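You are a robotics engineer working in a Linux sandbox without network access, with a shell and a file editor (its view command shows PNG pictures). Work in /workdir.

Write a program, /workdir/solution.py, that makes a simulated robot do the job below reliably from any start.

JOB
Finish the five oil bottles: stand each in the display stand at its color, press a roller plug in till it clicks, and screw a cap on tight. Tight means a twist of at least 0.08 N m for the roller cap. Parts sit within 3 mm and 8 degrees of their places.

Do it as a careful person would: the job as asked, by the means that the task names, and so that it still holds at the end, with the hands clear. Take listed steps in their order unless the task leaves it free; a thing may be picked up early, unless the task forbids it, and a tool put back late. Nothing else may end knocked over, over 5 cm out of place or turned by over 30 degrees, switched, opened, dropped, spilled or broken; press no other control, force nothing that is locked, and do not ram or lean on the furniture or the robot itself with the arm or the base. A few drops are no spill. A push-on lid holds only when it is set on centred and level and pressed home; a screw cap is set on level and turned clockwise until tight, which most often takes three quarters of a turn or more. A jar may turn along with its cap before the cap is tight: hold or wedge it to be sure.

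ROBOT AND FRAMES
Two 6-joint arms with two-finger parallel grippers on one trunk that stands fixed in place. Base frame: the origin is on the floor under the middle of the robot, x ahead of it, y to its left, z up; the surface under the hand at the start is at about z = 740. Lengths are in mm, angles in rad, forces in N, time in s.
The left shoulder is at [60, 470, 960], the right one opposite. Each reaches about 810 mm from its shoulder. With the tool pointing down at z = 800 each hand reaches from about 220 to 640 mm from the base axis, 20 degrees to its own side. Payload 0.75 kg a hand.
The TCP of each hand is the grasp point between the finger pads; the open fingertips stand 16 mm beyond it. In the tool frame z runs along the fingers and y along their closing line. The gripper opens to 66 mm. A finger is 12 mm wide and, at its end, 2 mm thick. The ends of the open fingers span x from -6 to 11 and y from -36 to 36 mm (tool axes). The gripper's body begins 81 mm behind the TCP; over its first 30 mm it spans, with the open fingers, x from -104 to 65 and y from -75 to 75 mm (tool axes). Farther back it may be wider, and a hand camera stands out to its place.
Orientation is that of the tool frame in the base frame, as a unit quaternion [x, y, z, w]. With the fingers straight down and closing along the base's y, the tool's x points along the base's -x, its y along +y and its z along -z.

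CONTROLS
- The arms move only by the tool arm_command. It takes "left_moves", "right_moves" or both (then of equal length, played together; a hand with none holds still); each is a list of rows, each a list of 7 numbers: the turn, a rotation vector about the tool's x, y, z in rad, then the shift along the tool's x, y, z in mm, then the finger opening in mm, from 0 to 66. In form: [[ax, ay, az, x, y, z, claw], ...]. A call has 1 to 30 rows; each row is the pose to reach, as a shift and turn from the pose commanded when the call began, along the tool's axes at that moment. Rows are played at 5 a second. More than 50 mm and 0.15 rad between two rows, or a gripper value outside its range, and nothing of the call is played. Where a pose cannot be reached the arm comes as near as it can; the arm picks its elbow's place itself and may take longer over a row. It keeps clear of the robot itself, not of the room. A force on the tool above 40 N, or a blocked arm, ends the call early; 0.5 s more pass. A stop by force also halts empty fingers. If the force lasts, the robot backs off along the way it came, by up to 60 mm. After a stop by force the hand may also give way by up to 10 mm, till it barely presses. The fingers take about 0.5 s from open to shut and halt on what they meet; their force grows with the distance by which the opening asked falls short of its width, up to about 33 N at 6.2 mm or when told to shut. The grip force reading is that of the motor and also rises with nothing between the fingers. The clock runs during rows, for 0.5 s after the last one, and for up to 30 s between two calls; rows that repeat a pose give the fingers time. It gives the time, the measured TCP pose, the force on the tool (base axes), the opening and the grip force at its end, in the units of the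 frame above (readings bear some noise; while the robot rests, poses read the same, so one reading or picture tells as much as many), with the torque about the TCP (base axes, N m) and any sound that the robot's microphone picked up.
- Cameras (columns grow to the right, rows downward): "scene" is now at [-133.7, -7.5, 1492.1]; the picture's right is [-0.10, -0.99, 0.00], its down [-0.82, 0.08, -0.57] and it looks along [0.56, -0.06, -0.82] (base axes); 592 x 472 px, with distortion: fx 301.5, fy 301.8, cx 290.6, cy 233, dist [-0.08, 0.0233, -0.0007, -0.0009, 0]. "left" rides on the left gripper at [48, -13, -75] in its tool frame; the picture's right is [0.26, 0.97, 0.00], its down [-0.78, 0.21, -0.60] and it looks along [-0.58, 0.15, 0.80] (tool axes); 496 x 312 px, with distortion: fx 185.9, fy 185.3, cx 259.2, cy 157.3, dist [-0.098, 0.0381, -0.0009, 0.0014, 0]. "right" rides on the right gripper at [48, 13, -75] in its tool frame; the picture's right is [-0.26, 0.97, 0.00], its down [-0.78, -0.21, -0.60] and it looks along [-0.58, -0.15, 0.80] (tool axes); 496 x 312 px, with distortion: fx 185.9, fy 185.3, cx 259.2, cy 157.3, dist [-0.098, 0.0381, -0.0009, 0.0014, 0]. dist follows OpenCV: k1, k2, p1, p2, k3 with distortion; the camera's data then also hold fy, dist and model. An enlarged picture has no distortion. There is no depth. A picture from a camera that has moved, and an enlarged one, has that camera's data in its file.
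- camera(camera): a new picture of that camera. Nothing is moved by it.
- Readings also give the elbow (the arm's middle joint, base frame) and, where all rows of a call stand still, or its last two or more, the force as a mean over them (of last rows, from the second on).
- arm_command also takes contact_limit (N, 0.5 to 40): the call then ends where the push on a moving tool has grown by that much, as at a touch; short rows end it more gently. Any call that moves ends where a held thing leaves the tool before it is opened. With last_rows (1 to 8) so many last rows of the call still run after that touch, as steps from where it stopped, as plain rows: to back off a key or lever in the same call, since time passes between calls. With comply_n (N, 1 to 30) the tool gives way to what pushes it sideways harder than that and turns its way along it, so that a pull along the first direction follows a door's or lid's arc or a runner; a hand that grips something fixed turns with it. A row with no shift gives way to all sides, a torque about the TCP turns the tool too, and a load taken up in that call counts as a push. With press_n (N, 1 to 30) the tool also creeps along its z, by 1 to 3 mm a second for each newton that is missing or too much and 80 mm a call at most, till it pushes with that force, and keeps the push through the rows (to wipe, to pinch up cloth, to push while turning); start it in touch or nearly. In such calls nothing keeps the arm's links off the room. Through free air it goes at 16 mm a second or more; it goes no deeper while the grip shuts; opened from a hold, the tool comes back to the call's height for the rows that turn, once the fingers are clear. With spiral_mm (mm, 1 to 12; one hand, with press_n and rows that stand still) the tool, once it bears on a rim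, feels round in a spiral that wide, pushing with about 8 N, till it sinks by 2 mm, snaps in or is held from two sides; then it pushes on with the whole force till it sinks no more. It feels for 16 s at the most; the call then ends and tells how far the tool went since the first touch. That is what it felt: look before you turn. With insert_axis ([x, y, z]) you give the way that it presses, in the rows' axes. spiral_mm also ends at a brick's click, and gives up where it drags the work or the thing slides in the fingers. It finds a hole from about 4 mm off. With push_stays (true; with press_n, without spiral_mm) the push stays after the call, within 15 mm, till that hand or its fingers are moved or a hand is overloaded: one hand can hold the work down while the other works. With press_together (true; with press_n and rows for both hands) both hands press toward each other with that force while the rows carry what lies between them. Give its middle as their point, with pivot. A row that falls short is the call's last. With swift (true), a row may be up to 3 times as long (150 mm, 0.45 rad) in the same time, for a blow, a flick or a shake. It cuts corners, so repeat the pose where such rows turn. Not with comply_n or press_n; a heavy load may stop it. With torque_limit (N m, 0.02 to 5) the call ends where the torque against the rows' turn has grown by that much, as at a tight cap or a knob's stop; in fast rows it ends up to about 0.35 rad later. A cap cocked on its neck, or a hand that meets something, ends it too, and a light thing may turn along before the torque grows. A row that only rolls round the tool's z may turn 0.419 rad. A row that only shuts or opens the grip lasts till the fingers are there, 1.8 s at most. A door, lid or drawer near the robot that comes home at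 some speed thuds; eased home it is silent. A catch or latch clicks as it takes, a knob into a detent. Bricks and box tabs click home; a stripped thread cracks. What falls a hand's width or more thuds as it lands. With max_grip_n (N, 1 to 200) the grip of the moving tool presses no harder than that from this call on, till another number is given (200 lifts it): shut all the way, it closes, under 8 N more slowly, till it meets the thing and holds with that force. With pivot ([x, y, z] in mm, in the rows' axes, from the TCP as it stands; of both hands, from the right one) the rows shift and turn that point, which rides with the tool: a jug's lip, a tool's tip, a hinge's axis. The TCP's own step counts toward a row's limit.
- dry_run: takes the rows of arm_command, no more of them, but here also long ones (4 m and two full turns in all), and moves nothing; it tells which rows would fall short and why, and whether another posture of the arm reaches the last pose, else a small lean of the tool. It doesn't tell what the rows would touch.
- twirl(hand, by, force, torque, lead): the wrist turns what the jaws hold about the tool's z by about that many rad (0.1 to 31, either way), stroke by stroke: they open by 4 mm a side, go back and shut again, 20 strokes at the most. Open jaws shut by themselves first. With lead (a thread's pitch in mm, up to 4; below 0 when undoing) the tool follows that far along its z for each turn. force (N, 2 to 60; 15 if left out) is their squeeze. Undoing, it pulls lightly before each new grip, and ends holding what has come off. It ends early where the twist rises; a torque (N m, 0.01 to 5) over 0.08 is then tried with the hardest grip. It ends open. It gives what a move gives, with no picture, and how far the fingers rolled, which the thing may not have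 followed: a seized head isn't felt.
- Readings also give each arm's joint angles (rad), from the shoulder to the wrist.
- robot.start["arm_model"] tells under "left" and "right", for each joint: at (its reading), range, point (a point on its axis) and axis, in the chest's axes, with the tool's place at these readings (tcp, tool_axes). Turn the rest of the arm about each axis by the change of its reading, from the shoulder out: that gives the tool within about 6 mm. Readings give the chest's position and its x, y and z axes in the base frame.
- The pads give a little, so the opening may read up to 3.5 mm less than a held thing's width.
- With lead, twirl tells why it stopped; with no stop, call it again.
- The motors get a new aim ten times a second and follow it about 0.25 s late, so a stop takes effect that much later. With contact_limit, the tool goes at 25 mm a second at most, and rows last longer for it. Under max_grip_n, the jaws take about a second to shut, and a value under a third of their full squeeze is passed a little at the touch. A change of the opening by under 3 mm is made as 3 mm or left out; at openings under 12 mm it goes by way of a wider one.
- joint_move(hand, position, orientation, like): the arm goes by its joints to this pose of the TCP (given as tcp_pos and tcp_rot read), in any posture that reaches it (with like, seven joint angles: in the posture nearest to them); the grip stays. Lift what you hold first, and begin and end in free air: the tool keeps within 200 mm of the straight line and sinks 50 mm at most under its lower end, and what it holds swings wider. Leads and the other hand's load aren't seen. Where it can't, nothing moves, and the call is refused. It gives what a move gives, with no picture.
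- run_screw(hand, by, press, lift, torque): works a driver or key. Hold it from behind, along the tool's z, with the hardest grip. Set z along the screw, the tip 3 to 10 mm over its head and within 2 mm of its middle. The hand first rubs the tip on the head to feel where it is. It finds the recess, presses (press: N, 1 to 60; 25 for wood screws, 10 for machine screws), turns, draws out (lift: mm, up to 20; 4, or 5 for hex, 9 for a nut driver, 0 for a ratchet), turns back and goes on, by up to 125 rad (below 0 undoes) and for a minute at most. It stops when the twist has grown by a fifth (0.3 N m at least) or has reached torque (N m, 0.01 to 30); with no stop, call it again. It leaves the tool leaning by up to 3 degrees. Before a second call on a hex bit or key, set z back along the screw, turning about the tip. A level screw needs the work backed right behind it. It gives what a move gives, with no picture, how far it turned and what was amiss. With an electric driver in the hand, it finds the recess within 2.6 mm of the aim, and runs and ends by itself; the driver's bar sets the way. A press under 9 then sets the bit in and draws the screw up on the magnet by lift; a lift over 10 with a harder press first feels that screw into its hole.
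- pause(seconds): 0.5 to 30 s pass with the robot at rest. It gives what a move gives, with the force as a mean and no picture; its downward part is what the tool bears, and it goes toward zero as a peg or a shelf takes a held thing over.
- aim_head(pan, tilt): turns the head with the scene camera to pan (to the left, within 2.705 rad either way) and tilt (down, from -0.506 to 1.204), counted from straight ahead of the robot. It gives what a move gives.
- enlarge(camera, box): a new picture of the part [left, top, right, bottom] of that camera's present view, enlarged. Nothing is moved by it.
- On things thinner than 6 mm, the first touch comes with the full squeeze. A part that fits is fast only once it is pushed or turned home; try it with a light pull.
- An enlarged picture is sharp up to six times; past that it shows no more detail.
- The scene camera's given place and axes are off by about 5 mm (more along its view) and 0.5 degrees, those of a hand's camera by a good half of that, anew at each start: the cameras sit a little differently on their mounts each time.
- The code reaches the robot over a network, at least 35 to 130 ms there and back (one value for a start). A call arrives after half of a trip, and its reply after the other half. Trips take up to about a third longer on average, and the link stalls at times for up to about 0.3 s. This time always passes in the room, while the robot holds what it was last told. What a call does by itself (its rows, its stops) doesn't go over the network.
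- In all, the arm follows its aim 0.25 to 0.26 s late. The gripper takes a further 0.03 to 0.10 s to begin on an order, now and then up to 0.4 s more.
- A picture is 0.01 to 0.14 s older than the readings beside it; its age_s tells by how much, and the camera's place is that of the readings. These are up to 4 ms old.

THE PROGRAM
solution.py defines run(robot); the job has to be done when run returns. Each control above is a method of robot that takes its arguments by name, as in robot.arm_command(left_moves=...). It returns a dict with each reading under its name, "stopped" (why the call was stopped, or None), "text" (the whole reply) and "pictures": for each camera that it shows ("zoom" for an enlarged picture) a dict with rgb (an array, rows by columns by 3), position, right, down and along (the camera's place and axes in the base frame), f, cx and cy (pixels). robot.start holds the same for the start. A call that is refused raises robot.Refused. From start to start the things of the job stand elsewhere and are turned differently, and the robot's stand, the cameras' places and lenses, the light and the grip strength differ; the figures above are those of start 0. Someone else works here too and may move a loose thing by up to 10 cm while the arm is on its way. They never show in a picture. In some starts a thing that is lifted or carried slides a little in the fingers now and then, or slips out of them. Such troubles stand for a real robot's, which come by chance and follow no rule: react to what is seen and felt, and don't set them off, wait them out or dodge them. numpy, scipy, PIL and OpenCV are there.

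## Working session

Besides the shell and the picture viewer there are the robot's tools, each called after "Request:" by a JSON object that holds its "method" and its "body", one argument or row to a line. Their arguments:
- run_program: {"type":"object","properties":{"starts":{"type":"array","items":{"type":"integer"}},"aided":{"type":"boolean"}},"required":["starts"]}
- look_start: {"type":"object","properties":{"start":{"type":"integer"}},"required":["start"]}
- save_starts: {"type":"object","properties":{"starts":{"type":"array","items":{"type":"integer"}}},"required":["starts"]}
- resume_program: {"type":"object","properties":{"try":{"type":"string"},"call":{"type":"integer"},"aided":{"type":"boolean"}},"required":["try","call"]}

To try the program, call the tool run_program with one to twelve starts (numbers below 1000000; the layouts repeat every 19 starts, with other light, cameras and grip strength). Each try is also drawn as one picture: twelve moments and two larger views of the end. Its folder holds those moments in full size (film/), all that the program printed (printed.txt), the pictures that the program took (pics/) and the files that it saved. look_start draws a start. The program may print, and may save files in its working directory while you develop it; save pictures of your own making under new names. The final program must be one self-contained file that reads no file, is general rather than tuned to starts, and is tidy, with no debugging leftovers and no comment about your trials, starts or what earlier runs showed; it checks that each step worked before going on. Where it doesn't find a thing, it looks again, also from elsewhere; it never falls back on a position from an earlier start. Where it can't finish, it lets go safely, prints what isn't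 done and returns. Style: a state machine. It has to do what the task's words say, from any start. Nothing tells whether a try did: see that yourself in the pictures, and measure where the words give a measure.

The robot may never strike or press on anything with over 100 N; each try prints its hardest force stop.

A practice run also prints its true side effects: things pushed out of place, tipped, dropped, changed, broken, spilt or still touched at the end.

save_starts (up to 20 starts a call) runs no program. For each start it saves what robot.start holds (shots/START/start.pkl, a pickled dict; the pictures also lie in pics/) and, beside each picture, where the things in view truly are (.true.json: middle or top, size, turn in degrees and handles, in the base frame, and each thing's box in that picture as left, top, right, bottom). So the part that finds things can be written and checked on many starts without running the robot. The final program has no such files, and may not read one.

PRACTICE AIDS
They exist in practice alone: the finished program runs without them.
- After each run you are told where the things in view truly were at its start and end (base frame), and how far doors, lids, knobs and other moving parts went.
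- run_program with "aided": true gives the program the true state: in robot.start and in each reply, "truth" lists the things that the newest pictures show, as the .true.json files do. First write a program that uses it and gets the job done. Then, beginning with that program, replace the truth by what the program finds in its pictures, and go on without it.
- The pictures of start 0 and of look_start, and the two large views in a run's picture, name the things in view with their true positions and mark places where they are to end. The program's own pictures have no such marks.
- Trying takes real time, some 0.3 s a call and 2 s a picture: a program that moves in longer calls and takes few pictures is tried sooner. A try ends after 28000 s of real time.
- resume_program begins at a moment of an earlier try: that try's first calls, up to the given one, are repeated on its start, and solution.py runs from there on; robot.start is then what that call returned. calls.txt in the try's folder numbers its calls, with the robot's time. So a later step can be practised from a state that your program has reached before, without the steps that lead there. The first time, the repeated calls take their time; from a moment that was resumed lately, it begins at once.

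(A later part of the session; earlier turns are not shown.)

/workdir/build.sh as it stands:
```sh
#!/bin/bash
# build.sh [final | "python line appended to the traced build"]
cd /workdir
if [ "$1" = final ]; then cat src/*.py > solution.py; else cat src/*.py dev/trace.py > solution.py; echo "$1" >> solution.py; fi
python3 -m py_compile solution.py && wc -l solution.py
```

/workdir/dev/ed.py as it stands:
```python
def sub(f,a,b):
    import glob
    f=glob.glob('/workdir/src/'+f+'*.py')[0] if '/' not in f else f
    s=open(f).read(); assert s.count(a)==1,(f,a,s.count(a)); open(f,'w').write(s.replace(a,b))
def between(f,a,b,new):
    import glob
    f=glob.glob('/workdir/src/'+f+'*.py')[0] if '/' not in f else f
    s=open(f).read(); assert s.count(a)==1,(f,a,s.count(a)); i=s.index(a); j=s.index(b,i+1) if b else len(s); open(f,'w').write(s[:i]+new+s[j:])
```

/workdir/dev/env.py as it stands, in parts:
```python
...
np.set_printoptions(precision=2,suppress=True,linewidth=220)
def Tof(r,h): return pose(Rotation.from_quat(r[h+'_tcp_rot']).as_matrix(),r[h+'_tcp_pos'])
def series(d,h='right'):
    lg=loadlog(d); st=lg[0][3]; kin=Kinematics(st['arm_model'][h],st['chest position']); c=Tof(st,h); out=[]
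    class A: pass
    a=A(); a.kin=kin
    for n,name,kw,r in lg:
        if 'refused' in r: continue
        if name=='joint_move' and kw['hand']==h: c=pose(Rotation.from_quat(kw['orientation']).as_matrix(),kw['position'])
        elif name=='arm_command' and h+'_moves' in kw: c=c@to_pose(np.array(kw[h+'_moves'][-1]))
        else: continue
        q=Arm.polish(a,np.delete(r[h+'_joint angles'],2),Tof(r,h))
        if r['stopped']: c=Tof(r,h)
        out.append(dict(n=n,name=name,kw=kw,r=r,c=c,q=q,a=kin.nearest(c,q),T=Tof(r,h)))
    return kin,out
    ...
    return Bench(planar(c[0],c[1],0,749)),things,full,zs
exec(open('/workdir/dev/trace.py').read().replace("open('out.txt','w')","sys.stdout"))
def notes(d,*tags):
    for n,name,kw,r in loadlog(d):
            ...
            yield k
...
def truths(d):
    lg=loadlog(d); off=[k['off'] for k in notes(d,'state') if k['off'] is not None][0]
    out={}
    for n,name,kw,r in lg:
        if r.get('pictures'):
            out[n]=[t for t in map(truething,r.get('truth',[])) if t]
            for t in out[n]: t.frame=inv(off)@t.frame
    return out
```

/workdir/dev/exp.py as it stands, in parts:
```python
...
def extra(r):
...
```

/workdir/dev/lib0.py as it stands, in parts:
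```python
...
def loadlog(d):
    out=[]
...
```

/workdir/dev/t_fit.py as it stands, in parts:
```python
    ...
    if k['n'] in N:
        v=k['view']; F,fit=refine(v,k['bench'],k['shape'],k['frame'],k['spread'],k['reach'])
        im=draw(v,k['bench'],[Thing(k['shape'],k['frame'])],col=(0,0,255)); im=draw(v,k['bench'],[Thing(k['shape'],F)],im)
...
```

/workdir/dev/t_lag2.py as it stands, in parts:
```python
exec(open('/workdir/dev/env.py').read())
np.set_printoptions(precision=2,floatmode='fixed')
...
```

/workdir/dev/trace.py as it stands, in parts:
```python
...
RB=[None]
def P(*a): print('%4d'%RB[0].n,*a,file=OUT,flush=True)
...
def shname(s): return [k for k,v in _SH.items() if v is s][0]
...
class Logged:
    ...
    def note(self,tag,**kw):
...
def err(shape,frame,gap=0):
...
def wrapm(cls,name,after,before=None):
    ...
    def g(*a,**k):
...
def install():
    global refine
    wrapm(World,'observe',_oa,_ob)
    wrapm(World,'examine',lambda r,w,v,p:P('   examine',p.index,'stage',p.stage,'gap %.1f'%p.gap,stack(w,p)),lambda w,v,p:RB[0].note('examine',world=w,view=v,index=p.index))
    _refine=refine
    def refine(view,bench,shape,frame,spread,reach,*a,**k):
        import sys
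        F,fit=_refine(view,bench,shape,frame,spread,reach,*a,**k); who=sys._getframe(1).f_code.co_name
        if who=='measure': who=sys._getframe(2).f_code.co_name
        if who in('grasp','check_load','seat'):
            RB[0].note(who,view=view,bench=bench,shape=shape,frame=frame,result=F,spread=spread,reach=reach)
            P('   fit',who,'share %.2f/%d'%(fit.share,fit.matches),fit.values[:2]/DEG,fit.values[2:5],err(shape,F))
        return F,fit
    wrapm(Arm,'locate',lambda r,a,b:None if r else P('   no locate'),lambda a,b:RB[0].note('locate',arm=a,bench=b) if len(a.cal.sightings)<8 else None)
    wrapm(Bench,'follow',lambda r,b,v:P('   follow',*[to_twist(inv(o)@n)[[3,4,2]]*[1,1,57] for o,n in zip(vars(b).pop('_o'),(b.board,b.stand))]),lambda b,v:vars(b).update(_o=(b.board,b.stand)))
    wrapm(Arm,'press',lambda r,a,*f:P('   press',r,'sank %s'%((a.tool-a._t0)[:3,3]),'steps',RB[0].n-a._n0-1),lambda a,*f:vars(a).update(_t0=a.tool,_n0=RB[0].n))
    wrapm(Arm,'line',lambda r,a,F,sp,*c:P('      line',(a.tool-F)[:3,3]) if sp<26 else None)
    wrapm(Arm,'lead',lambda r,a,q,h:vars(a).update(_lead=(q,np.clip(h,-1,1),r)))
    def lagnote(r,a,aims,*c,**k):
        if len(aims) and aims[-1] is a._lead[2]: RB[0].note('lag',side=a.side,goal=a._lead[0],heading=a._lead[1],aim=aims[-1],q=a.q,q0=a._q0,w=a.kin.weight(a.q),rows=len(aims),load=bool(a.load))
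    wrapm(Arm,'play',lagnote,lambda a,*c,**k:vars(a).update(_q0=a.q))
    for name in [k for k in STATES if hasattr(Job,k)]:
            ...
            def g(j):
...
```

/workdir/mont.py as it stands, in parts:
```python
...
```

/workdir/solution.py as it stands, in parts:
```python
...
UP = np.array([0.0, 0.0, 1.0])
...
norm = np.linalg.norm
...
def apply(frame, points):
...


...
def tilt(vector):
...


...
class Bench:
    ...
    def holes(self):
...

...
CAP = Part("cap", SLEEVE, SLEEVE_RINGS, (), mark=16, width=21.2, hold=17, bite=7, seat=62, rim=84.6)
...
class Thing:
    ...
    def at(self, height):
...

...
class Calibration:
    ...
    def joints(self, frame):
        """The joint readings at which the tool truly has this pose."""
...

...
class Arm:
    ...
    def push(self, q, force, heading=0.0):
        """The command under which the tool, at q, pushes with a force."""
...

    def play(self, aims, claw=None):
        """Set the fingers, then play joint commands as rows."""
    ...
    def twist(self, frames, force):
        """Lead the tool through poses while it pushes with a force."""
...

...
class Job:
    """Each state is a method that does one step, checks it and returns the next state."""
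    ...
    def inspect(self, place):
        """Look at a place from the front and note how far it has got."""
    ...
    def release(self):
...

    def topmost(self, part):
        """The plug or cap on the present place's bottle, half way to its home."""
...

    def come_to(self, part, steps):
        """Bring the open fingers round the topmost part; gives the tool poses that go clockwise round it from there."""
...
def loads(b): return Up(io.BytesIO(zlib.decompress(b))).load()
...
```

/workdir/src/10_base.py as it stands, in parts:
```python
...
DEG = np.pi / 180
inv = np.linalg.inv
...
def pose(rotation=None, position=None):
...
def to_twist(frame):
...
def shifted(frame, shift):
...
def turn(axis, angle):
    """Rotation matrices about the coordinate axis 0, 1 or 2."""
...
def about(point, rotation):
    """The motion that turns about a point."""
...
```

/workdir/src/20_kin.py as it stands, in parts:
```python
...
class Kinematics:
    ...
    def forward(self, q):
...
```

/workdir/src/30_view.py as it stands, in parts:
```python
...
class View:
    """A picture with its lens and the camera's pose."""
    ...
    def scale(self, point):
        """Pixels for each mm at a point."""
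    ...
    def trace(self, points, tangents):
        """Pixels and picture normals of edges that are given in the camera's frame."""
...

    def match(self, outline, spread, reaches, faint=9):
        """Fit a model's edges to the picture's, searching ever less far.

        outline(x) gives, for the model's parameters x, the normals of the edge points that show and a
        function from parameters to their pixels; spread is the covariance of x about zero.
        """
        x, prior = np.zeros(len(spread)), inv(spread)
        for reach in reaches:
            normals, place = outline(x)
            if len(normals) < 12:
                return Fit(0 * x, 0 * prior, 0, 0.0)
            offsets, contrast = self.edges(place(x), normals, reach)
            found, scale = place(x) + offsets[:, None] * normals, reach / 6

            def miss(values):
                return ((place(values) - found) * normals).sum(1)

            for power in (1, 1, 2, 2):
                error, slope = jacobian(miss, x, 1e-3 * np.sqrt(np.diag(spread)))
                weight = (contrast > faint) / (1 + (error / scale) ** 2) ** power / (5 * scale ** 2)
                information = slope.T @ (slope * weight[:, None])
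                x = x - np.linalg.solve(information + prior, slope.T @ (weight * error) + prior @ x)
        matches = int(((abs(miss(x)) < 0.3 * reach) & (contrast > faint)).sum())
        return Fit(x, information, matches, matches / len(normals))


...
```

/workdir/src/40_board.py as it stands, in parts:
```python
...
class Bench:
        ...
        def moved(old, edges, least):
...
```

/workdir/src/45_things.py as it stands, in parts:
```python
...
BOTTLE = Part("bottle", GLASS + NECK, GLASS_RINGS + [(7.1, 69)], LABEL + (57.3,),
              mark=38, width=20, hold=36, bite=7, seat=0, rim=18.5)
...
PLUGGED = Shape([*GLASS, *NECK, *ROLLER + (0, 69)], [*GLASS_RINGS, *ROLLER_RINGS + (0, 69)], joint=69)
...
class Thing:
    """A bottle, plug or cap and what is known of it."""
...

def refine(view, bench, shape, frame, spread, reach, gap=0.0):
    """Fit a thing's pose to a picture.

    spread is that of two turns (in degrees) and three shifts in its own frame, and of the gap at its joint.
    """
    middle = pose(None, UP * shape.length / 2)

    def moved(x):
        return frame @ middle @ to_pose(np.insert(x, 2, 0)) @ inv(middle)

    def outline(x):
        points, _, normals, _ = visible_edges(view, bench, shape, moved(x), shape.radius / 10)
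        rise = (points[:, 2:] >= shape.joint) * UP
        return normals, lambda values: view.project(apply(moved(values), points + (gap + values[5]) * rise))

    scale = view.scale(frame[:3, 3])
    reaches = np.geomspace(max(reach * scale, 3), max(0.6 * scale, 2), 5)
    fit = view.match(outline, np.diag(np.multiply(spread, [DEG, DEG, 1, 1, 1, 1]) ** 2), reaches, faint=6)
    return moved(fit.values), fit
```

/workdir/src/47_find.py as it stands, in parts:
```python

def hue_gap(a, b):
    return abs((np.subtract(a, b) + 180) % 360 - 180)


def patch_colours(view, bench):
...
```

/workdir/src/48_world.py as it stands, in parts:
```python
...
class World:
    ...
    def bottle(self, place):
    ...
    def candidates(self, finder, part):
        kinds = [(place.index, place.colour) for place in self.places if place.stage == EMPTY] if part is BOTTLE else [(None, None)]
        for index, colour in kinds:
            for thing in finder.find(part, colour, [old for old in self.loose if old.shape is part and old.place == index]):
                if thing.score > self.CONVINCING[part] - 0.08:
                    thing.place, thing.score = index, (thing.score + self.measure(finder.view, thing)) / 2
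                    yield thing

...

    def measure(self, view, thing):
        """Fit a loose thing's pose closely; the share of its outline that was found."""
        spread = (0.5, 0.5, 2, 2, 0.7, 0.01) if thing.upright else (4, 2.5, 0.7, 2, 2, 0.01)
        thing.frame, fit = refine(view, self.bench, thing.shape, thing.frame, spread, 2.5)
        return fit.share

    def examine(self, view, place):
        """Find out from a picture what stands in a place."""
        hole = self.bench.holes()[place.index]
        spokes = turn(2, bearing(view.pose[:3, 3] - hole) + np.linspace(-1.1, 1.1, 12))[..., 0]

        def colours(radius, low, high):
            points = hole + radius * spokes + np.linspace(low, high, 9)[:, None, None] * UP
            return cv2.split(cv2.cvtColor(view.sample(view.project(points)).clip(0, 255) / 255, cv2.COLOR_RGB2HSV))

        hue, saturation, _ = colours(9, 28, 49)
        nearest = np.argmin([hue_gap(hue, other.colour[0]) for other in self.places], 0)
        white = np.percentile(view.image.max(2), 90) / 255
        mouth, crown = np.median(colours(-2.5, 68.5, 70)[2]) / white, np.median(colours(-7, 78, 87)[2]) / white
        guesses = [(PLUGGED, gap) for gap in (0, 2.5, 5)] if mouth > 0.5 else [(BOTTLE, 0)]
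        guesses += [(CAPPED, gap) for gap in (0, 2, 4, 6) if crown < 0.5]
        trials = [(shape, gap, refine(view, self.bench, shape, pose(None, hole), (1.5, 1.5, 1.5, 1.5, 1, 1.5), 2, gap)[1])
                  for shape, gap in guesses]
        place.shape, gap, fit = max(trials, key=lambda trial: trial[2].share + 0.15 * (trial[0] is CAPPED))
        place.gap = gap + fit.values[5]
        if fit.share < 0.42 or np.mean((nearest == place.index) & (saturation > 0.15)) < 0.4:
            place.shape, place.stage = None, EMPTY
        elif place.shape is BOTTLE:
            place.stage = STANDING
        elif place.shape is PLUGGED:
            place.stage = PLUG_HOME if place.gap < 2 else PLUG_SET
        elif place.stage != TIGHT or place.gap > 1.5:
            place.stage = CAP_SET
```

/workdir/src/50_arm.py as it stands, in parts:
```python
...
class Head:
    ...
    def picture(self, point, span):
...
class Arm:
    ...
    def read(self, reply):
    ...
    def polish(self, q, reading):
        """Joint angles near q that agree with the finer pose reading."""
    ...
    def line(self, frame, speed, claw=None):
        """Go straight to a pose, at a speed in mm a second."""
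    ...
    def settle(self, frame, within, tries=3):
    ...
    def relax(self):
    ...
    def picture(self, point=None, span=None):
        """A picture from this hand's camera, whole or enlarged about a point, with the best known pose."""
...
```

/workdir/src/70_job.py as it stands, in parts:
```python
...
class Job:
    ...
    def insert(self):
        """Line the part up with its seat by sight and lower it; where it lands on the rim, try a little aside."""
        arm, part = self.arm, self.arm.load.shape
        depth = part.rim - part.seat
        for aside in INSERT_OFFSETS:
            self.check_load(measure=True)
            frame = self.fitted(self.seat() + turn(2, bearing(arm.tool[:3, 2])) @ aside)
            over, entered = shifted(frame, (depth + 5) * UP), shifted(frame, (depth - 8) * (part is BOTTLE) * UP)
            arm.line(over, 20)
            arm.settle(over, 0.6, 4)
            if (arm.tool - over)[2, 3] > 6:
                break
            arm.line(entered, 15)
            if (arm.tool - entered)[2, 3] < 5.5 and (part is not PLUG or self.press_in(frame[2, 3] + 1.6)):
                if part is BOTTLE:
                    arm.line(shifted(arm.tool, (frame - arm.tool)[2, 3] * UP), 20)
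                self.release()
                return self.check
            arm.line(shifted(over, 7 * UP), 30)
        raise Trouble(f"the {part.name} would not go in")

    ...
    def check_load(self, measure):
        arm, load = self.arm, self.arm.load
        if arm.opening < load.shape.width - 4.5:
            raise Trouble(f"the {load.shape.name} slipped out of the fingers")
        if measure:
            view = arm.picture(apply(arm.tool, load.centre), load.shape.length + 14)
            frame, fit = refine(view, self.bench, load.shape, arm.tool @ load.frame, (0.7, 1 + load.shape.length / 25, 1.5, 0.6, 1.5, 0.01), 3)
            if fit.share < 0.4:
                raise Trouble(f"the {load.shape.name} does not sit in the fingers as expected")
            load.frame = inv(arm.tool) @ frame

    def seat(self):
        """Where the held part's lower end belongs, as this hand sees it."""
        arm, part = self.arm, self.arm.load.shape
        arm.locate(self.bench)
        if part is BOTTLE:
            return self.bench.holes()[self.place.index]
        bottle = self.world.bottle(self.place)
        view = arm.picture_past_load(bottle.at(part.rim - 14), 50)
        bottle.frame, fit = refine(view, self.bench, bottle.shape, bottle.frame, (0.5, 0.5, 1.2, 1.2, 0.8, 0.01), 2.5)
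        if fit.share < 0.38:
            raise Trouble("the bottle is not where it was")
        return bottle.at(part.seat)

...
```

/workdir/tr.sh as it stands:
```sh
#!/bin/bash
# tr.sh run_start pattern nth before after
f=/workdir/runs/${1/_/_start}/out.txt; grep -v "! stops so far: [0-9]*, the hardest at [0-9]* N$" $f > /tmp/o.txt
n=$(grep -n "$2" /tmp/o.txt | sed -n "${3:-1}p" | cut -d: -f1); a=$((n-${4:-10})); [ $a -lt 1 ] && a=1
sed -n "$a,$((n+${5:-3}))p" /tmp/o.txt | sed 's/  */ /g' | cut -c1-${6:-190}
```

View /workdir/pics/show.png

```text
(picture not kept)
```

```bash
cd /workdir && cat > dev/t_noise.py <<'EOF'
exec(open('/workdir/dev/env.py').read())
np.set_printoptions(precision=2,floatmode='fixed')
d=sys.argv[1]; h='right'; lg=[x for x in loadlog(d) if not x[1].startswith('note')]
arm=[k['arm'] for k in notes(d,'locate') if k['arm'].side==h][0]
R=[];M=[];last=None;S=[]
for (n,name,kw,r),(n2,name2,kw2,r2) in zip(lg,lg[1:]):
    if name=='arm_command' and h+'_moves' in kw and name2=='camera' and kw2['camera']==h:
        p=dict(r2['pictures'][h],rgb=np.zeros((2,2,3))); g=View(p).given; T=Tof(r,h); M.append(to_twist(inv(arm.cal.nominal_mount)@inv(T)@g))
        C=g@inv(arm.cal.nominal_mount)
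        q0=np.delete(r[h+'_joint angles'],2); q1=arm.polish(q0,T); q2=arm.polish(arm.polish(arm.polish(q1,C),C),C)
        R.append(np.r_[q0-q2,q1-q2,to_twist(inv(C)@T)*[1,1,1,.001,.001,.001]]*1000)
        if h+'_tcp_rot' in r2: S.append(np.subtract(r2[h+'_tcp_rot'],r[h+'_tcp_rot']))
R=np.array(R); print(len(R)); print('mean',R.mean(0).reshape(3,6)); print('sd',R.std(0).reshape(3,6)); print(len(S),np.std(S,0)*1000 if S else '')
print(lg[20][3]['text'][:900]); print({k:v for k,v in p.items() if k!='rgb'})
EOF
python3 dev/t_noise.py runs/031_start62
```

```text
96
mean [[ 0.37 -0.22 -0.18  0.20  0.82 -2.31]
 [ 0.53 -1.01  1.67  0.06 -0.11 -1.49]
 [-0.21  0.12 -1.52 -0.50  0.21 -0.11]]
sd [[2.30 1.49 2.30 1.97 2.19 3.92]
 [2.17 1.38 2.48 1.97 2.16 3.84]
 [1.49 0.96 0.81 0.58 0.51 0.33]]
0 
taken
{'position': array([ 330.90, -107.30,  919.10]), 'right': array([-0.21,  0.97,  0.14]), 'down': array([ 0.43, -0.04,  0.90]), 'along': array([ 0.88,  0.25, -0.41]), 'f': 185.9, 'cx': 259.2, 'cy': 157.3, 'fy': 185.3, 'dist': array([-0.10,  0.04, -0.00,  0.00,  0.00]), 'model': 'radial', 'age_s': 0.064}
```

```bash
cd /workdir && cat > dev/t_noise2.py <<'EOF'
exec(open('/workdir/dev/env.py').read())
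np.set_printoptions(precision=2,floatmode='fixed')
d=sys.argv[1]; h='right'; lg=[x for x in loadlog(d) if not x[1].startswith('note')]
arm=[k['arm'] for k in notes(d,'locate') if k['arm'].side==h][0]
last=None; D={}
for n,name,kw,r in lg[1:]:
    if name=='arm_command': T=Tof(r,h); k='move' if h+'_moves' in kw else 'idle'
    elif name in('camera','enlarge') and kw['camera']==h: p=list(r['pictures'].values())[0]; T=View(dict(p,rgb=np.zeros((2,2,3)))).given@inv(arm.cal.nominal_mount); k=name
    else: continue
    if last: D.setdefault((last[0],k),[]).append(to_twist(inv(last[1])@T)*[1e3,1e3,1e3,1,1,1])
    last=k,T
for k,L in D.items():
    if k[1]!='move': L=np.array(L); print(k,len(L),'median',np.median(L,0),'mad',1.48*np.median(abs(L-np.median(L,0)),0))
print(repr(p['right'].tolist()),[r['text'] for n,name,kw,r in lg if name=='arm_command'][30][:800])
EOF
python3 dev/t_noise2.py runs/031_start62
```

```text
('camera', 'idle') 1 median [-0.00  0.00 -0.00  0.10  0.00 -0.40] mad [0.00 0.00 0.00 0.00 0.00 0.00]
('move', 'idle') 2 median [ 2.02 -6.99  0.94  0.07 -0.56 -1.95] mad [0.04 7.39 1.58 1.22 0.39 3.49]
('idle', 'idle') 26 median [ 0.00 -0.00 -0.00 -0.00  0.00 -0.10] mad [0.00 0.00 0.00 0.00 0.00 0.07]
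('move', 'camera') 96 median [ 0.37 -0.21  1.54  0.24 -0.27  0.17] mad [1.71 1.02 0.84 0.56 0.57 0.35]
('camera', 'enlarge') 89 median [-0.02 -0.00  0.01  0.00  0.00  0.00] mad [0.04 0.05 0.07 0.04 0.01 0.01]
('move', 'enlarge') 29 median [ 0.32 -0.16  1.72  0.63 -0.11  0.21] mad [2.28 0.98 0.92 0.53 0.96 0.32]
('enlarge', 'camera') 15 median [-0.01  0.01  0.03  0.00  0.00  0.00] mad [0.04 0.02 0.07 0.00 0.00 0.00]
('enlarge', 'enlarge') 2 median [-0.02 -0.00 -0.39 -0.04  0.03 -0.16] mad [0.59 0.16 0.19 0.08 0.48 0.06]
[-0.2085, 0.9683, 0.1377] time_s: 160.8
left_tcp_pos: [302.5, 504.9, 998.9]
left_tcp_rot: [0.001, 1.0, 0.001, -0.004]
left_wrist_force: [1.7, -0.1, -0.4]
left_mean force: [0.69, 0.19, 0.19]
left_ft_torque: [0.01, 0.03, 0.01]
left_opening: 40.0
left_grip_force: 0.0
left_joint angles: [-0.14, -0.349, 0.0, 2.133, -0.003, 1.367, -0.141]
left_elbow: [14.0, 463.9, 1262.1]
right_tcp_pos: [438.4, -116.1, 835.8]
right_tcp_rot: [0.006, 0.944, 0.003, 0.329]
right_wrist_force: [0.7, 2.2, 2.9]
right_mean force: [1.33, 2.33, 3.89]
right_ft_torque: [-0.22, 0.06, -0.21]
right_opening: 18.5
right_grip_force: 32.2
right_joint angles: [0.948, 0.545, 0.0, 1.726, -0.942, 0.672, 1.662]
right_elbow: [180.9, -301.9, 1186.1]
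right joints allow a turn about the tool's z of: [1.396, -4.712]
chest position: [0.1, -0.0, 960.0]
chest axes: [[1.
```

```bash
cd /workdir && cat > dev/t_noise3.py <<'EOF'
exec(open('/workdir/dev/env.py').read())
np.set_printoptions(precision=2,floatmode='fixed')
for d in sys.argv[1:]:
    h='right'; lg=[x for x in loadlog(d) if not x[1].startswith('note')]
    arm=[k['arm'] for k in notes(d,'locate') if k['arm'].side==h][0]; lag={k['n']:k for k in notes(d,'lag')}
    R=[];X=[];S=[]
    for (n,name,kw,r),(n2,name2,kw2,r2) in zip(lg,lg[1:]):
        if name=='arm_command' and h+'_moves' in kw and name2 in('camera','enlarge') and kw2['camera']==h and n in lag:
            p=dict(list(r2['pictures'].values())[0],rgb=np.zeros((2,2,3))); C=View(p).given@inv(arm.cal.nominal_mount); T=Tof(r,h); k=lag[n]
            q0=np.delete(r[h+'_joint angles'],2); q1=arm.polish(q0,T); q2=arm.polish(arm.polish(arm.polish(q1,C),C),C)
            R.append([q0-k['goal'],q1-k['goal'],q2-k['goal'],q0-q1,(q2-q0)*k['heading']])
            G=arm.kin.forward(k['goal']); X.append([(T-G)[:3,3],(C-G)[:3,3],(arm.kin.forward(q0)-T)[:3,3]])
    def mad(L): L=np.array(L); return 1.48*np.median(abs(L-np.median(L,0)),0)
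    print(d,len(R)); print(mad(R)*1000); print(np.median(R,0)[4]*1000); print(mad(X))
EOF
python3 dev/t_noise3.py runs/031_start62 runs/031_start65
```

```text
runs/031_start62 125
[[1.82 2.33 4.62 4.65 3.88 5.73]
 [1.67 2.27 4.56 4.94 4.28 6.13]
 [2.37 2.19 5.88 4.51 4.85 7.34]
 [0.73 0.70 0.88 1.14 1.17 1.28]
 [2.04 1.16 2.26 1.81 2.76 3.25]]
[-0.00  0.07  1.06  0.18  0.42  0.53]
[[0.72 0.82 0.87]
 [0.92 0.98 1.21]
 [0.26 0.32 0.35]]
runs/031_start65 115
[[1.53 3.44 4.58 4.11 4.65 5.01]
 [1.61 3.05 4.64 4.37 4.09 4.38]
 [1.87 3.78 5.96 4.79 3.85 4.99]
 [0.77 0.89 0.97 1.29 1.19 1.22]
 [1.49 2.83 3.62 2.09 1.34 1.39]]
[ 0.00  0.50  1.45 -0.01  0.37  0.28]
[[0.81 0.78 1.38]
 [1.18 1.25 1.59]
 [0.31 0.35 0.37]]
```

```bash
cd /workdir && cat > /tmp/e.py <<'EOF'
exec(open('/workdir/dev/ed.py').read())
sub('70','arm.settle(over, 0.6, 4)','arm.settle(over, 1.2, 2)')
sub('45','''    reaches = np.geomspace(max(reach * scale, 3), max(0.6 * scale, 2), 5)
    fit = view.match(outline, np.diag(np.multiply(spread, [DEG, DEG, 1, 1, 1, 1]) ** 2), reaches, faint=6)
    return moved(fit.values), fit
''','''    reaches = np.geomspace(max(reach * scale, 3), max(0.6 * scale, 2), 5)
    fit = view.match(outline, np.diag(np.multiply(spread, [DEG, DEG, 1, 1, 1, 1]) ** 2), reaches, faint=6)
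    return moved(fit.values), fit


def seek(view, bench, shape, frame, spread):
    """Like refine, but where little of the outline is found it also starts from poses round about."""
    results = [refine(view, bench, shape, frame, spread, 2.5)]
    if results[0][1].share < 0.58:
        results += [refine(view, bench, shape, shifted(frame, view.pose[:3, :3] @ step), spread, 2.5)
                    for step in 3 * turn(2, np.arange(6) * np.pi / 3)[..., 0]]
    return max(results, key=lambda result: result[1].share + 0.06 * (result is results[0]))
''')
sub('70','refine(view, self.bench, load.shape, arm.tool @ load.frame, (0.7, 1 + load.shape.length / 25, 1.5, 0.6, 1.5, 0.01), 3)','seek(view, self.bench, load.shape, arm.tool @ load.frame, (0.7, 1 + load.shape.length / 25, 1.5, 0.6, 1.5, 0.01))')
sub('70','refine(view, self.bench, bottle.shape, bottle.frame, (0.5, 0.5, 1.2, 1.2, 0.8, 0.01), 2.5)','seek(view, self.bench, bottle.shape, bottle.frame, (0.5, 0.5, 1.2, 1.2, 0.8, 0.01))')
sub('dev/trace.py','    global refine\n','    global refine,seek\n')
between('dev/trace.py','    _refine=refine',"    wrapm(Arm,'locate'","""    def traced(f):
      def g(view,bench,shape,frame,spread,*a,**k):
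        import sys
        F,fit=f(view,bench,shape,frame,spread,*a,**k); who=sys._getframe(1).f_code.co_name
        if who=='measure': who=sys._getframe(2).f_code.co_name
        if who in('grasp','check_load','seat'):
            RB[0].note(who,view=view,bench=bench,shape=shape,frame=frame,result=F,spread=spread,reach=2.5)
            P('   fit',who,'share %.2f/%d'%(fit.share,fit.matches),fit.values[:2]/DEG,(inv(frame)@F)[:3,3],err(shape,F))
        return F,fit
      return g
    refine=traced(refine); seek=traced(seek)
""")
EOF
python3 /tmp/e.py; cat > dev/t_seek.py <<'EOF'
exec(open('/workdir/dev/env.py').read())
np.set_printoptions(precision=1)
for d in sys.argv[1:]:
  TR=truths(d)
  for k in notes(d,'check_load','seat'):
    v=k['view']; F,fit=refine(v,k['bench'],k['shape'],k['frame'],k['spread'],2.5)
    if fit.share<.58:
        G,f2=seek(v,k['bench'],k['shape'],k['frame'],k['spread']); part={PLUGGED:BOTTLE}.get(k['shape'],k['shape'])
        def e(F): c=Thing(part,F).centre; return min((c-t.centre for t in TR[v.n] if t.shape is part),key=norm,default=None)
        print(d[-2:],k['n'],k['tag'][:4],part.name[0],'%.2f'%fit.share,e(F),*(('-> %.2f'%f2.share,e(G)) if f2.share>fit.share else ()))
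EOF
python3 dev/t_seek.py runs/031_start{59,60,62,63,66} | sed 's/  */ /g' | paste - -
```

```text
59 64 chec b 0.54 [-0.3 0.3 0.8]	59 85 chec b 0.32 [ 3.0 -0.4 2.0] -> 0.63 [ 2.2 -1.0 3.3]
59 379 seat b 0.43 [ -1.0 1.3 -12.5]	59 445 seat b 0.26 [ -0.2 -1.6 -13.4] -> 0.45 [ -0.0 -1.6 -11.7]
59 477 chec b 0.47 [ 2.0 -3.0 0.8] -> 0.76 [ 0.4 -0.2 0.8]	59 480 chec b 0.42 [-0.6 0.4 -2.5] -> 0.62 [-0.7 -0.2 0.3]
59 549 seat b 0.19 [-3.4 -1.1 2.2] -> 0.66 [-0.3 -1.6 2.0]	59 591 chec p 0.58 [-0.3 -1.3 1.1]
59 593 seat b 0.34 [ -0.7 -1.7 -14.0] -> 0.44 [ -0.6 -1.2 -11.4]	59 692 seat b 0.15 [-1.1 -0.6 1.0] -> 0.54 [0.1 0.2 1.8]
59 767 seat b 0.17 [-1.2 -2.4 1.9] -> 0.69 [-1.5 0.1 2.1]	59 857 chec c 0.46 [ 0.5 -0.8 1.7] -> 0.94 [-0.2 0.6 1.7]
59 862 seat b 0.11 [ 1.3 -1.1 1.6] -> 0.51 [-0.0 0.0 0.7]	59 887 seat b 0.52 [-0.5 0.3 1.9]
59 961 seat b 0.24 [ 4.1 -0.4 2.0] -> 0.31 [ 2.4 -0.0 -0.5]	59 986 seat b 0.53 [-0.5 0.6 2.0]
60 256 seat b 0.57 [-0.2 -0.7 3.0] -> 0.74 [-0.0 -1.3 1.2]	60 301 seat b 0.57 [ 0.1 -1.9 2.0]
60 518 seat b 0.22 [ 6.6 -0.2 1.2] -> 0.36 [ 4.3 -0.0 -1.3]	60 616 seat b 0.24 [6.8 0.0 1.7] -> 0.37 [ 4.8 -0.1 -1.6]
60 716 seat b 0.19 [8.2 2.0 1.6] -> 0.30 [ 8.2 -0.3 3.9]	62 430 chec p 0.51 [-0.2 -1.5 1.9]
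62 738 seat b 0.47 [0.4 0.3 2.2] -> 0.60 [ 0.2 -0.5 2.7]	63 199 seat b 0.46 [ 0.8 -0.3 2.8] -> 0.77 [-0.3 -0.1 1.4]
63 213 chec p 0.40 [-0.8 0.0 -0.0]	66 162 chec b 0.53 [-0.1 0.1 1.1]
66 197 seat b 0.54 [-0.9 1.4 2.3]	66 230 seat b 0.57 [-0.5 0.1 2.4]
66 264 chec b 0.56 [ 0.9 -0.0 -0.0]	66 338 chec b 0.56 [0.1 0.6 0.6] -> 0.65 [-1.5 0.6 1.5]
66 469 chec b 0.53 [ 1.2 0.2 -0.1] -> 0.59 [0.8 0.2 0.2]	66 500 chec b 0.49 [0.2 0.0 0.6]
66 539 chec b 0.56 [ 1.2 0.3 -0.4] -> 0.67 [ 1.0 0.3 -0.4]	66 766 seat b 0.16 [4.7 7.9 1.6]
66 789 seat b 0.46 [-0.2 2.3 1.8]	66 833 seat b 0.14 [3.3 6.1 1.5] -> 0.20 [3.8 8.4 3.8]
66 904 seat b 0.36 [0.9 5.3 2.6] -> 0.50 [-0.5 4.4 -0.1]	66 919 seat b 0.31 [0.4 6.5 3.1] -> 0.58 [ 0.4 5.8 -0.4]
66 935 seat b 0.34 [1.2 7.2 3.2] -> 0.57 [ 1.1 5.7 -0.5]	66 946 seat b 0.29 [0.4 7.9 3.5] -> 0.56 [ 0.2 5.9 -0.6]
66 1001 seat b 0.11 [7.6 7.3 1.4]	66 1080 seat b 0.16 [2.7 2.5 2.0] -> 0.44 [ 0.6 -0.1 1.4]
66 1161 seat b 0.13 [2.3 3.5 2.2] -> 0.46 [-0.1 -0.1 1.4]	
```

```bash
cd /workdir && cat > /tmp/e.py <<'EOF'
exec(open('/workdir/dev/ed.py').read())
between('45','    scale = view.scale(frame[:3, 3])\n','\n\n\ndef hue_gap' if 'def hue_gap' in open('/workdir/src/45_things.py').read() else None,'''    scale = view.scale(frame[:3, 3])
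    reaches = np.geomspace(max(2.5 * scale, 3), max(0.6 * scale, 2), 5)
    spread = np.diag(np.multiply(spread, [DEG, DEG, 1, 1, 1, 1]) ** 2)
    steps = 2.7 * turn(2, np.arange(6 * thorough) * np.pi / 3)[..., 0] @ view.pose[:3, :3].T @ frame[:3, :3]
    fits = [view.match(outline, spread, reaches, faint=6, start=np.r_[0, 0, step, 0]) for step in [np.zeros(3), *steps]]
    fit = max(fits, key=lambda fit: fit.share + 0.03 * (fit is fits[0]))
    return moved(fit.values), fit
''')
sub('45','def refine(view, bench, shape, frame, spread, reach, gap=0.0):','def refine(view, bench, shape, frame, spread, gap=0.0, thorough=True):')
sub('45','''"""Fit a thing's pose to a picture.
''','''"""Fit a thing's pose to a picture; if thorough, also starting from poses round about.
''')
sub('30','def match(self, outline, spread, reaches, faint=9):','def match(self, outline, spread, reaches, faint=9, start=0.0):')
sub('30','x, prior = np.zeros(len(spread)), inv(spread)','x, prior = start + np.zeros(len(spread)), inv(spread)')
sub('70','seek(view, self.bench, load','refine(view, self.bench, load')
sub('70','seek(view, self.bench, bottle','refine(view, self.bench, bottle')
sub('48','1, 1.5), 2, gap)','1, 1.5), gap)')
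sub('48','def measure(self, view, thing):','def measure(self, view, thing, thorough=True):')
sub('48','spread, 2.5)','spread, thorough=thorough)')
sub('48','self.measure(finder.view, thing))','self.measure(finder.view, thing, thorough=False))')
sub('dev/trace.py','; seek=traced(seek)','')
sub('dev/t_fit.py',",k['reach'])",")")
EOF
python3 /tmp/e.py; cat > dev/t_seek.py <<'EOF'
exec(open('/workdir/dev/env.py').read())
np.set_printoptions(precision=2); S={}; t0=time.time(); n=0
for d in sys.argv[1:]:
  TR=truths(d)
  for k in notes(d,'check_load','seat','grasp'):
    v=k['view']; part={PLUGGED:BOTTLE}.get(k['shape'],k['shape']); row=[]; n+=1
    for th in (False,True):
        F,fit=refine(v,k['bench'],k['shape'],k['frame'],k['spread'],thorough=th); c=Thing(part,F).centre
        row.append([fit.share,*min((c-t.centre for t in TR[v.n] if t.shape is part),key=norm,default=[9,9,9])])
    if abs(np.array(row)).max()<5: S.setdefault((k['tag'],shname(k['shape'])),[]).append(row)
for k,L in sorted(S.items()): L=np.array(L); print(k,len(L),L[...,0].min(0),L[...,0].mean(0),'sd',*L[...,1:].std(0))
print((time.time()-t0)/n)
EOF
python3 dev/t_seek.py runs/031_start{57,60,62,65}
```

```text
('check_load', 'BOTTLE') 43 [0.56 0.56] [0.74 0.74] sd [0.68 0.70 0.77] [0.71 0.69 0.72]
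('check_load', 'CAP') 46 [0.81 0.81] [0.95 0.95] sd [0.79 0.97 0.59] [0.79 0.97 0.59]
('check_load', 'PLUG') 41 [0.45 0.51] [0.79 0.81] sd [1.06 1.08 0.59] [1.07 1.01 0.57]
('grasp', 'BOTTLE') 23 [0.55 0.55] [0.72 0.72] sd [0.59 0.63 0.61] [0.59 0.63 0.61]
('grasp', 'CAP') 31 [0.72 0.72] [0.89 0.90] sd [0.45 0.75 0.48] [0.45 0.75 0.49]
('grasp', 'PLUG') 30 [0.50 0.61] [0.75 0.76] sd [0.58 0.65 0.26] [0.58 0.65 0.21]
('seat', 'BOTTLE') 21 [0.57 0.57] [0.69 0.70] sd [0.72 0.93 0.46] [0.73 0.95 0.45]
('seat', 'PLUGGED') 20 [0.47 0.56] [0.65 0.66] sd [0.55 0.74 0.26] [0.53 0.76 0.31]
0.23855284910935623
```

```bash
cd /workdir && cat > sum.sh <<'EOF'
#!/bin/bash
# compact state trail of runs
for d in "$@"; do echo -n "${d##*start}: "; awk '$2~/^[A-Z_]+$/{s=$2; if(s=="GRASP")printf "G%s%s ",$4,($8=="shelf"?"*":""); else if(s=="TROUBLE")printf "!%s ",$1; else if(s=="APPROACH")printf "a"; else if(s=="SURVEY")printf "SV "; else if(s=="SEARCH")printf "SEARCH "; else if(s=="SCREW")printf "s"; else if(s=="TIGHTEN")printf "t "; else if(s=="PRESS_HOME")printf "PH ";else if(s=="REVIEW")printf "R "; else if(s=="END")printf "%s",$0}' $d/out.txt; echo; done
EOF
chmod +x sum.sh; ./sum.sh runs/031_start{57,59,60,62,65}; grep -h "  ! " runs/031_start{57,59,60,62,65,66}/out.txt | cut -c12-100 | sed 's/[0-9]\+/N/g' | sort | uniq -c | sort -rn | head; grep -c "no locate" runs/031_start{57,59,60,62,65}/out.txt; ./tr.sh 031_62 SEARCH 1 0 12
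```

```text
57: SV aGb2 aGb3 aGb1* aGb1 aGb4 aGb0* aGb0 aGp aGp aGp aGp* aGp aGp* aGp aGc aGc sst ssst aGc sst aGc* aGc sst aGc* aGc sst R  862 END [5, 5, 5, 5, 5] t2074 cpu 163
59: SV aGb4 aGb2 !85 aGb2 aGb0 aGb3 aaGb3 SV SEARCH aGb1* aGb1 aGp* aGp aGp* aGp aGp* aGp aGp* aGp !445 SV aGb1 PH aaGp* aGp !549 aGp aGc sst aGc !692 aGc sst aGc !767 aGc sst aGc* aGc !862 aGc sst aGc* aGc !961 aGc sst R 1040 END [5, 5, 5, 5, 5] t2415 cpu 316
60: SV aGb4 aGb3 aGb2 aGb1 aGb0 aGp aGp aGp aGp* aGp aGp* aGp aGc sst aGc sst aGc !518 aGc sst aGc* aGc !616 aGc sst aGc* aGc !716 aGc sst R  800 END [5, 5, 5, 5, 5] t1885 cpu 174
62: SV aGb3 aGb2 aGb0 aGb1 SV SEARCH aGb4 aGp* aGp aGp* aGp PH aGp* aGp aGp* aGp aGp* aGp aGc sst aGc aaGc sst aGc sst aGc* aGc aaGc sst aGc* aGc sst R  790 END [5, 5, 5, 5, 5] t1886 cpu 250
65: SV aGb4 aGb2 aGb3 aGb1 aGb0* aGb0 aGp aGp aGp aGp aGp* aGp aGc sst aGc sst aGc sst aGc* aGc sst aGc* aGc sst R  734 END [5, 5, 5, 5, 5] t1705 cpu 160
     30 ! heard: snap
runs/031_start57/out.txt:13
runs/031_start59/out.txt:6
runs/031_start60/out.txt:8
runs/031_start62/out.txt:10
runs/031_start65/out.txt:4
 159 SEARCH t328 
 162 obs +b4 209,17S 0.80;
 162 APPROACH t357 b4 209,17S 0.80 -> 4 left cost 0.1 lean 32 skew -0 open 34
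 165 obs +c 206,19S 0.63/0.5;
 165 GRASP t365 b4 209,17S 0.80 -> 4 left cost 0.1 lean 32 skew -0 open 34
 167 no locate
 168 fit grasp share 0.71/182 [0.3 0.1] [-0.4 1.3 0.9] err [-0.0 0.3 1.5] tilt 0/0
 170 line [-0.1 -0.0 2.0]
 172 CARRY t379 opening 18.4
 173 fit check_load share 0.72/113 [ 0.5 -0.1] [-1.2 0.4 0.3] err [-0.3 0.7 1.8] tilt 0/0
 174 INSERT t386 
 175 fit check_load share 0.77/118 [ 0.4 -0.3] [-0.1 0.0 0.0] err [ 0.8 -0.3 2.0] tilt 1/0
 177 line [-1.7 -2.1 0.9]
```

```bash
cd /workdir && cat > dev/mkresume.py <<'EOF'
# mkresume.py dir state nth [extra.py] : builds solution.py that resumes at that state
exec(open('/workdir/dev/env.py').read())
L=[(n,kw) for n,name,kw,r in loadlog(sys.argv[1]) if name=='note:state' and loads(kw)['name']==sys.argv[2]]
n,b=[x for x in L if x[0]>=int(sys.argv[3])][0]
os.system('./build.sh ""')
open('solution.py','a').write('RESUME=%r\n'%base64.b64encode(b)+(open(sys.argv[4]).read() if len(sys.argv)>4 else ''))
print('call',n,len(b))
EOF
cat > dev/x_torque.py <<'EOF'
def tighten(self):
    for p in self.world.places: p.shape=p.bottle.shape
    for a in self.arms: a.squeeze=200; a.adrift=False; a.cal.values[14]-=1.6; [s.update(camera=shifted(s['camera'],-1.6*UP)) or s.pop('at') for s in a.cal.sightings]
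    def yaw():
        self.arm.picture(); h=apply(OFF[0],self.bench.holes()[self.place.index]); ts={t['name'].split()[-1]:t for t in RB[0].truth if norm(h[:2]-t['centre'][:2])<15 or 'stand' in t['name']}
        return [(k,t['yaw'],t['tilt']) if k!='stand' else t['centre'] for k,t in ts.items()]
    for a1,a2,down,side in ((6,4,11,2),(8,7,11,2),(6,4,18,2)):
        lims=[.08,.11,.15,.2,.26]
        for lim in lims:
            arc=self.come_to(CAP,range(3,6)); cap=self.topmost(CAP); arm=self.arm
            aside = arc[len(arc) // 2][:3, 1] * arm.kin.sense
            hinge, foot = np.cross(UP, aside) * DEG, self.world.bottle(self.place).at(BOTTLE.rim / 2)
            cants = [about(foot, tilt(a1 * share * hinge)) @ about(cap.at(25), tilt(a2 * share * hinge)) for share in np.linspace(0, 1, 5)]
            force=-down*UP+side*aside
            def aims(fr):
                path=np.array([arm.cal.joints(f) for f in fr]); return [arm.push(q,force,s/.002) for q,s in zip(path,np.gradient(path,axis=0))]
            arm.play(aims([c@arc[0] for c in cants]),0); t0=arm.reply[arm.side+'_ft_torque']
            fr=[arm.kin.forward(a) for a in aims([cants[-1]@f for f in arc])]
            r=self.robot.arm_command(torque_limit=lim,**{arm.side+'_moves':[[*to_twist(inv(arm.commanded)@f).tolist(),0] for f in fr]})
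            try: arm.note(r,fr[-1])
            except Trouble: pass
            P('TORQUE',a1,a2,down,side,'lim',lim,(r['stopped'] or 'ran')[:60],t0,r[arm.side+'_ft_torque'],r[arm.side+'_wrist_force'],yaw())
            here=min(arc,key=lambda f:norm(to_twist(inv(cants[-1]@f)@arm.tool)[:3]))
            arm.twist([c@here for c in cants[::-1]],force*.6); self.release()
            if not r['stopped']: break
    self.inspect(self.place)
Job.tighten=tighten
EOF
python3 dev/mkresume.py runs/031_start62 tighten 0 dev/x_torque.py
```

```text
1897 solution.py
call 490 117168
```

```bash
cd /workdir && sed -n 489,492p runs/031_start62/calls.txt | cut -c1-100
```

```text
489 1076.3 s camera
490 1076.5 s enlarge
491 1082.2 s arm_command
492 1082.2 s camera
```

Request:
{"method": "resume_program", "body": {
  "try": "runs/031_start62",
  "call": 490,
  "aided": true
}}

```text
start 62: the program ran to its end; ended at 1135 s after 27 calls; force stops 0; side effects: none; picture: runs/032_start62/film.png
truly, at the start (base frame, mm): lavender blend bottle middle [219.0, 2.0, 774.0], turned -140.0 degrees; mint blend bottle middle [318.0, 179.0, 774.0], turned 138.0 degrees; rose blend bottle middle [286.0, -127.0, 783.0], turned 116.0 degrees; lemon blend bottle middle [230.0, 80.0, 774.0], turned 90.0 degrees; juniper blend bottle middle [269.0, 27.0, 783.0], turned -121.0 degrees; roller plug middle [279.0, -216.0, 756.0], turned -81.0 degrees; roller cap middle [342.0, -344.0, 759.0], turned 134.0 degrees; roller plug middle [229.0, -235.0, 747.0], turned 174.0 degrees; roller cap middle [348.0, -399.0, 759.0], turned -72.0 degrees; roller cap middle [363.0, -445.0, 759.0], turned -56.0 degrees; roller plug middle [266.0, -365.0, 756.0], turned 135.0 degrees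; roller cap middle [427.0, -330.0, 759.0], turned -22.0 degrees; roller plug middle [268.0, -464.0, 756.0], turned -35.0 degrees; roller cap middle [517.0, -368.0, 759.0], turned 155.0 degrees; display stand middle [432.0, -160.0, 763.0], turned -90.0 degrees
truly, at the end (base frame, mm): lavender blend bottle middle [443.0, -65.0, 791.0], turned -58.0 degrees; mint blend bottle middle [443.0, -112.0, 791.0], turned 68.0 degrees; rose blend bottle middle [442.0, -159.0, 791.0], turned 45.0 degrees; lemon blend bottle middle [442.0, -205.0, 791.0], turned 39.0 degrees; juniper blend bottle middle [441.0, -253.0, 791.0], turned -153.0 degrees; roller plug middle [443.0, -112.0, 830.0], turned 99.0 degrees; roller cap middle [342.0, -344.0, 759.0], turned 134.0 degrees; roller plug middle [442.0, -206.0, 830.0], turned -6.0 degrees; roller cap middle [348.0, -399.0, 759.0], turned -72.0 degrees; roller cap middle [363.0, -445.0, 759.0], turned -56.0 degrees; roller plug middle [443.0, -159.0, 830.0], turned -125.0 degrees; roller cap middle [443.0, -65.0, 829.0], turned 42.0 degrees; roller cap middle [517.0, -368.0, 759.0], turned 155.0 degrees; display stand middle [434.0, -159.0, 763.0], turned -91.0 degrees; bottling board middle [387.0, -160.0, 752.0], turned -90.0 degrees; bottle leaflet middle [689.0, -158.0, 873.0], turned -92.0 degrees
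```

```bash
cd /workdir; cut -c1-250 runs/032_start62/out.txt
```

```text
   0 TIGHTEN t0 
   6 TORQUE 6 4 11 2 lim 0.08 ran [0.21, -0.45, 0.0] [-0.19, -0.11, 0.05] [10.7, 12.6, 19.2] [('bottle', -32.0, 7), ('cap', 104.0, 7), ('plug', 85.0, 7), [432.0, -160.0, 763.0]]
  14 TORQUE 8 7 11 2 lim 0.08 ran [0.28, -0.46, -0.05] [-0.12, -0.01, 0.25] [9.6, 9.0, 18.3] [('bottle', -36.0, 9), ('cap', 71.0, 10), ('plug', 82.0, 9), [433.0, -160.0, 764.0]]
  22 TORQUE 6 4 18 2 lim 0.08 ran [0.21, -0.38, -0.1] [0.15, -0.23, 0.14] [1.8, 3.8, 20.2] [('bottle', -57.0, 7), ('cap', 44.0, 7), ('plug', 60.0, 7), [434.0, -159.0, 763.0]]
  27    examine 4 stage 4 gap -0.1 bottle [ -0.0  -0.1 791.0] t0 cap [ -0.0  -0.1 829.0] t0 plug [ -0.0  -0.1 830.0] t0 stand [ 434.0 -159.0  763.0] t0 rel 100
  27    by right lean 0 cost 1.0 open 35
  27 END [3, 3, 3, 3, 4] t1134 cpu 2
```

```bash
cd /workdir && cat > dev/x_torque.py <<'EOF'
def tighten(self):
    for p in self.world.places: p.shape=p.bottle.shape
    for a in self.arms: a.squeeze=200; a.adrift=False; a.cal.values[14]-=1.6; [s.update(camera=shifted(s['camera'],-1.6*UP)) or s.pop('at') for s in a.cal.sightings]
    def yaw():
        self.arm.picture(); h=apply(OFF[0],self.bench.holes()[self.place.index]); ts={t['name'].split()[-1]:t for t in RB[0].truth if norm(h[:2]-t['centre'][:2])<25 or 'stand' in t['name']}
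        return [(k[0],t['yaw'],t['tilt']) if k!='stand' else (t['centre'],t['tilt']) for k,t in ts.items() if k!='plug']
    for a1,a2,down,side,claw in ((0,0,0,0,35),(6,4,11,2,0),(6,4,11,2,0),(6,4,11,2,0),(0,0,11,0,0),(0,0,22,0,0),(8,7,11,2,0),(6,8,20,2,0)):
        arc=self.come_to(CAP,range(3,6)); cap=self.topmost(CAP); arm=self.arm
        f0=arc[0]@pose(None,[2.5,0,0]); arc=[about(cap.centre,turn(2,-a))@f0 for a in np.arange(13)*4*DEG]; arm.line(f0,20)
        aside = arc[len(arc) // 2][:3, 1] * arm.kin.sense
        hinge, foot = np.cross(UP, aside) * DEG, self.world.bottle(self.place).at(BOTTLE.rim / 2)
        cants = [about(foot, tilt(a1 * share * hinge)) @ about(cap.at(25), tilt(a2 * share * hinge)) for share in np.linspace(0, 1, 5)]
        force=-down*UP+side*aside
        def aims(fr):
            path=np.array([arm.cal.joints(f) for f in fr]); return [arm.push(q,force,s/.002) for q,s in zip(path,np.gradient(path,axis=0))]
        arm.play(aims([c@arc[0] for c in cants]),claw); y0=yaw(); T=[]
        for a in aims([cants[-1]@f for f in arc])[1:]:
            arm.play([a]); T.append(round(1000*arm.reading[:3,2]@arm.reply[arm.side+'_ft_torque']))
        P('TORQUE',a1,a2,down,side,claw,T,y0,yaw())
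        arm.play(aims([c@arc[-1] for c in cants[::-1]])); arm.relax(); self.release()
    self.inspect(self.place)
Job.tighten=tighten
EOF
python3 dev/mkresume.py runs/031_start62 tighten 0 dev/x_torque.py
```

```text
1897 solution.py
call 490 117168
```

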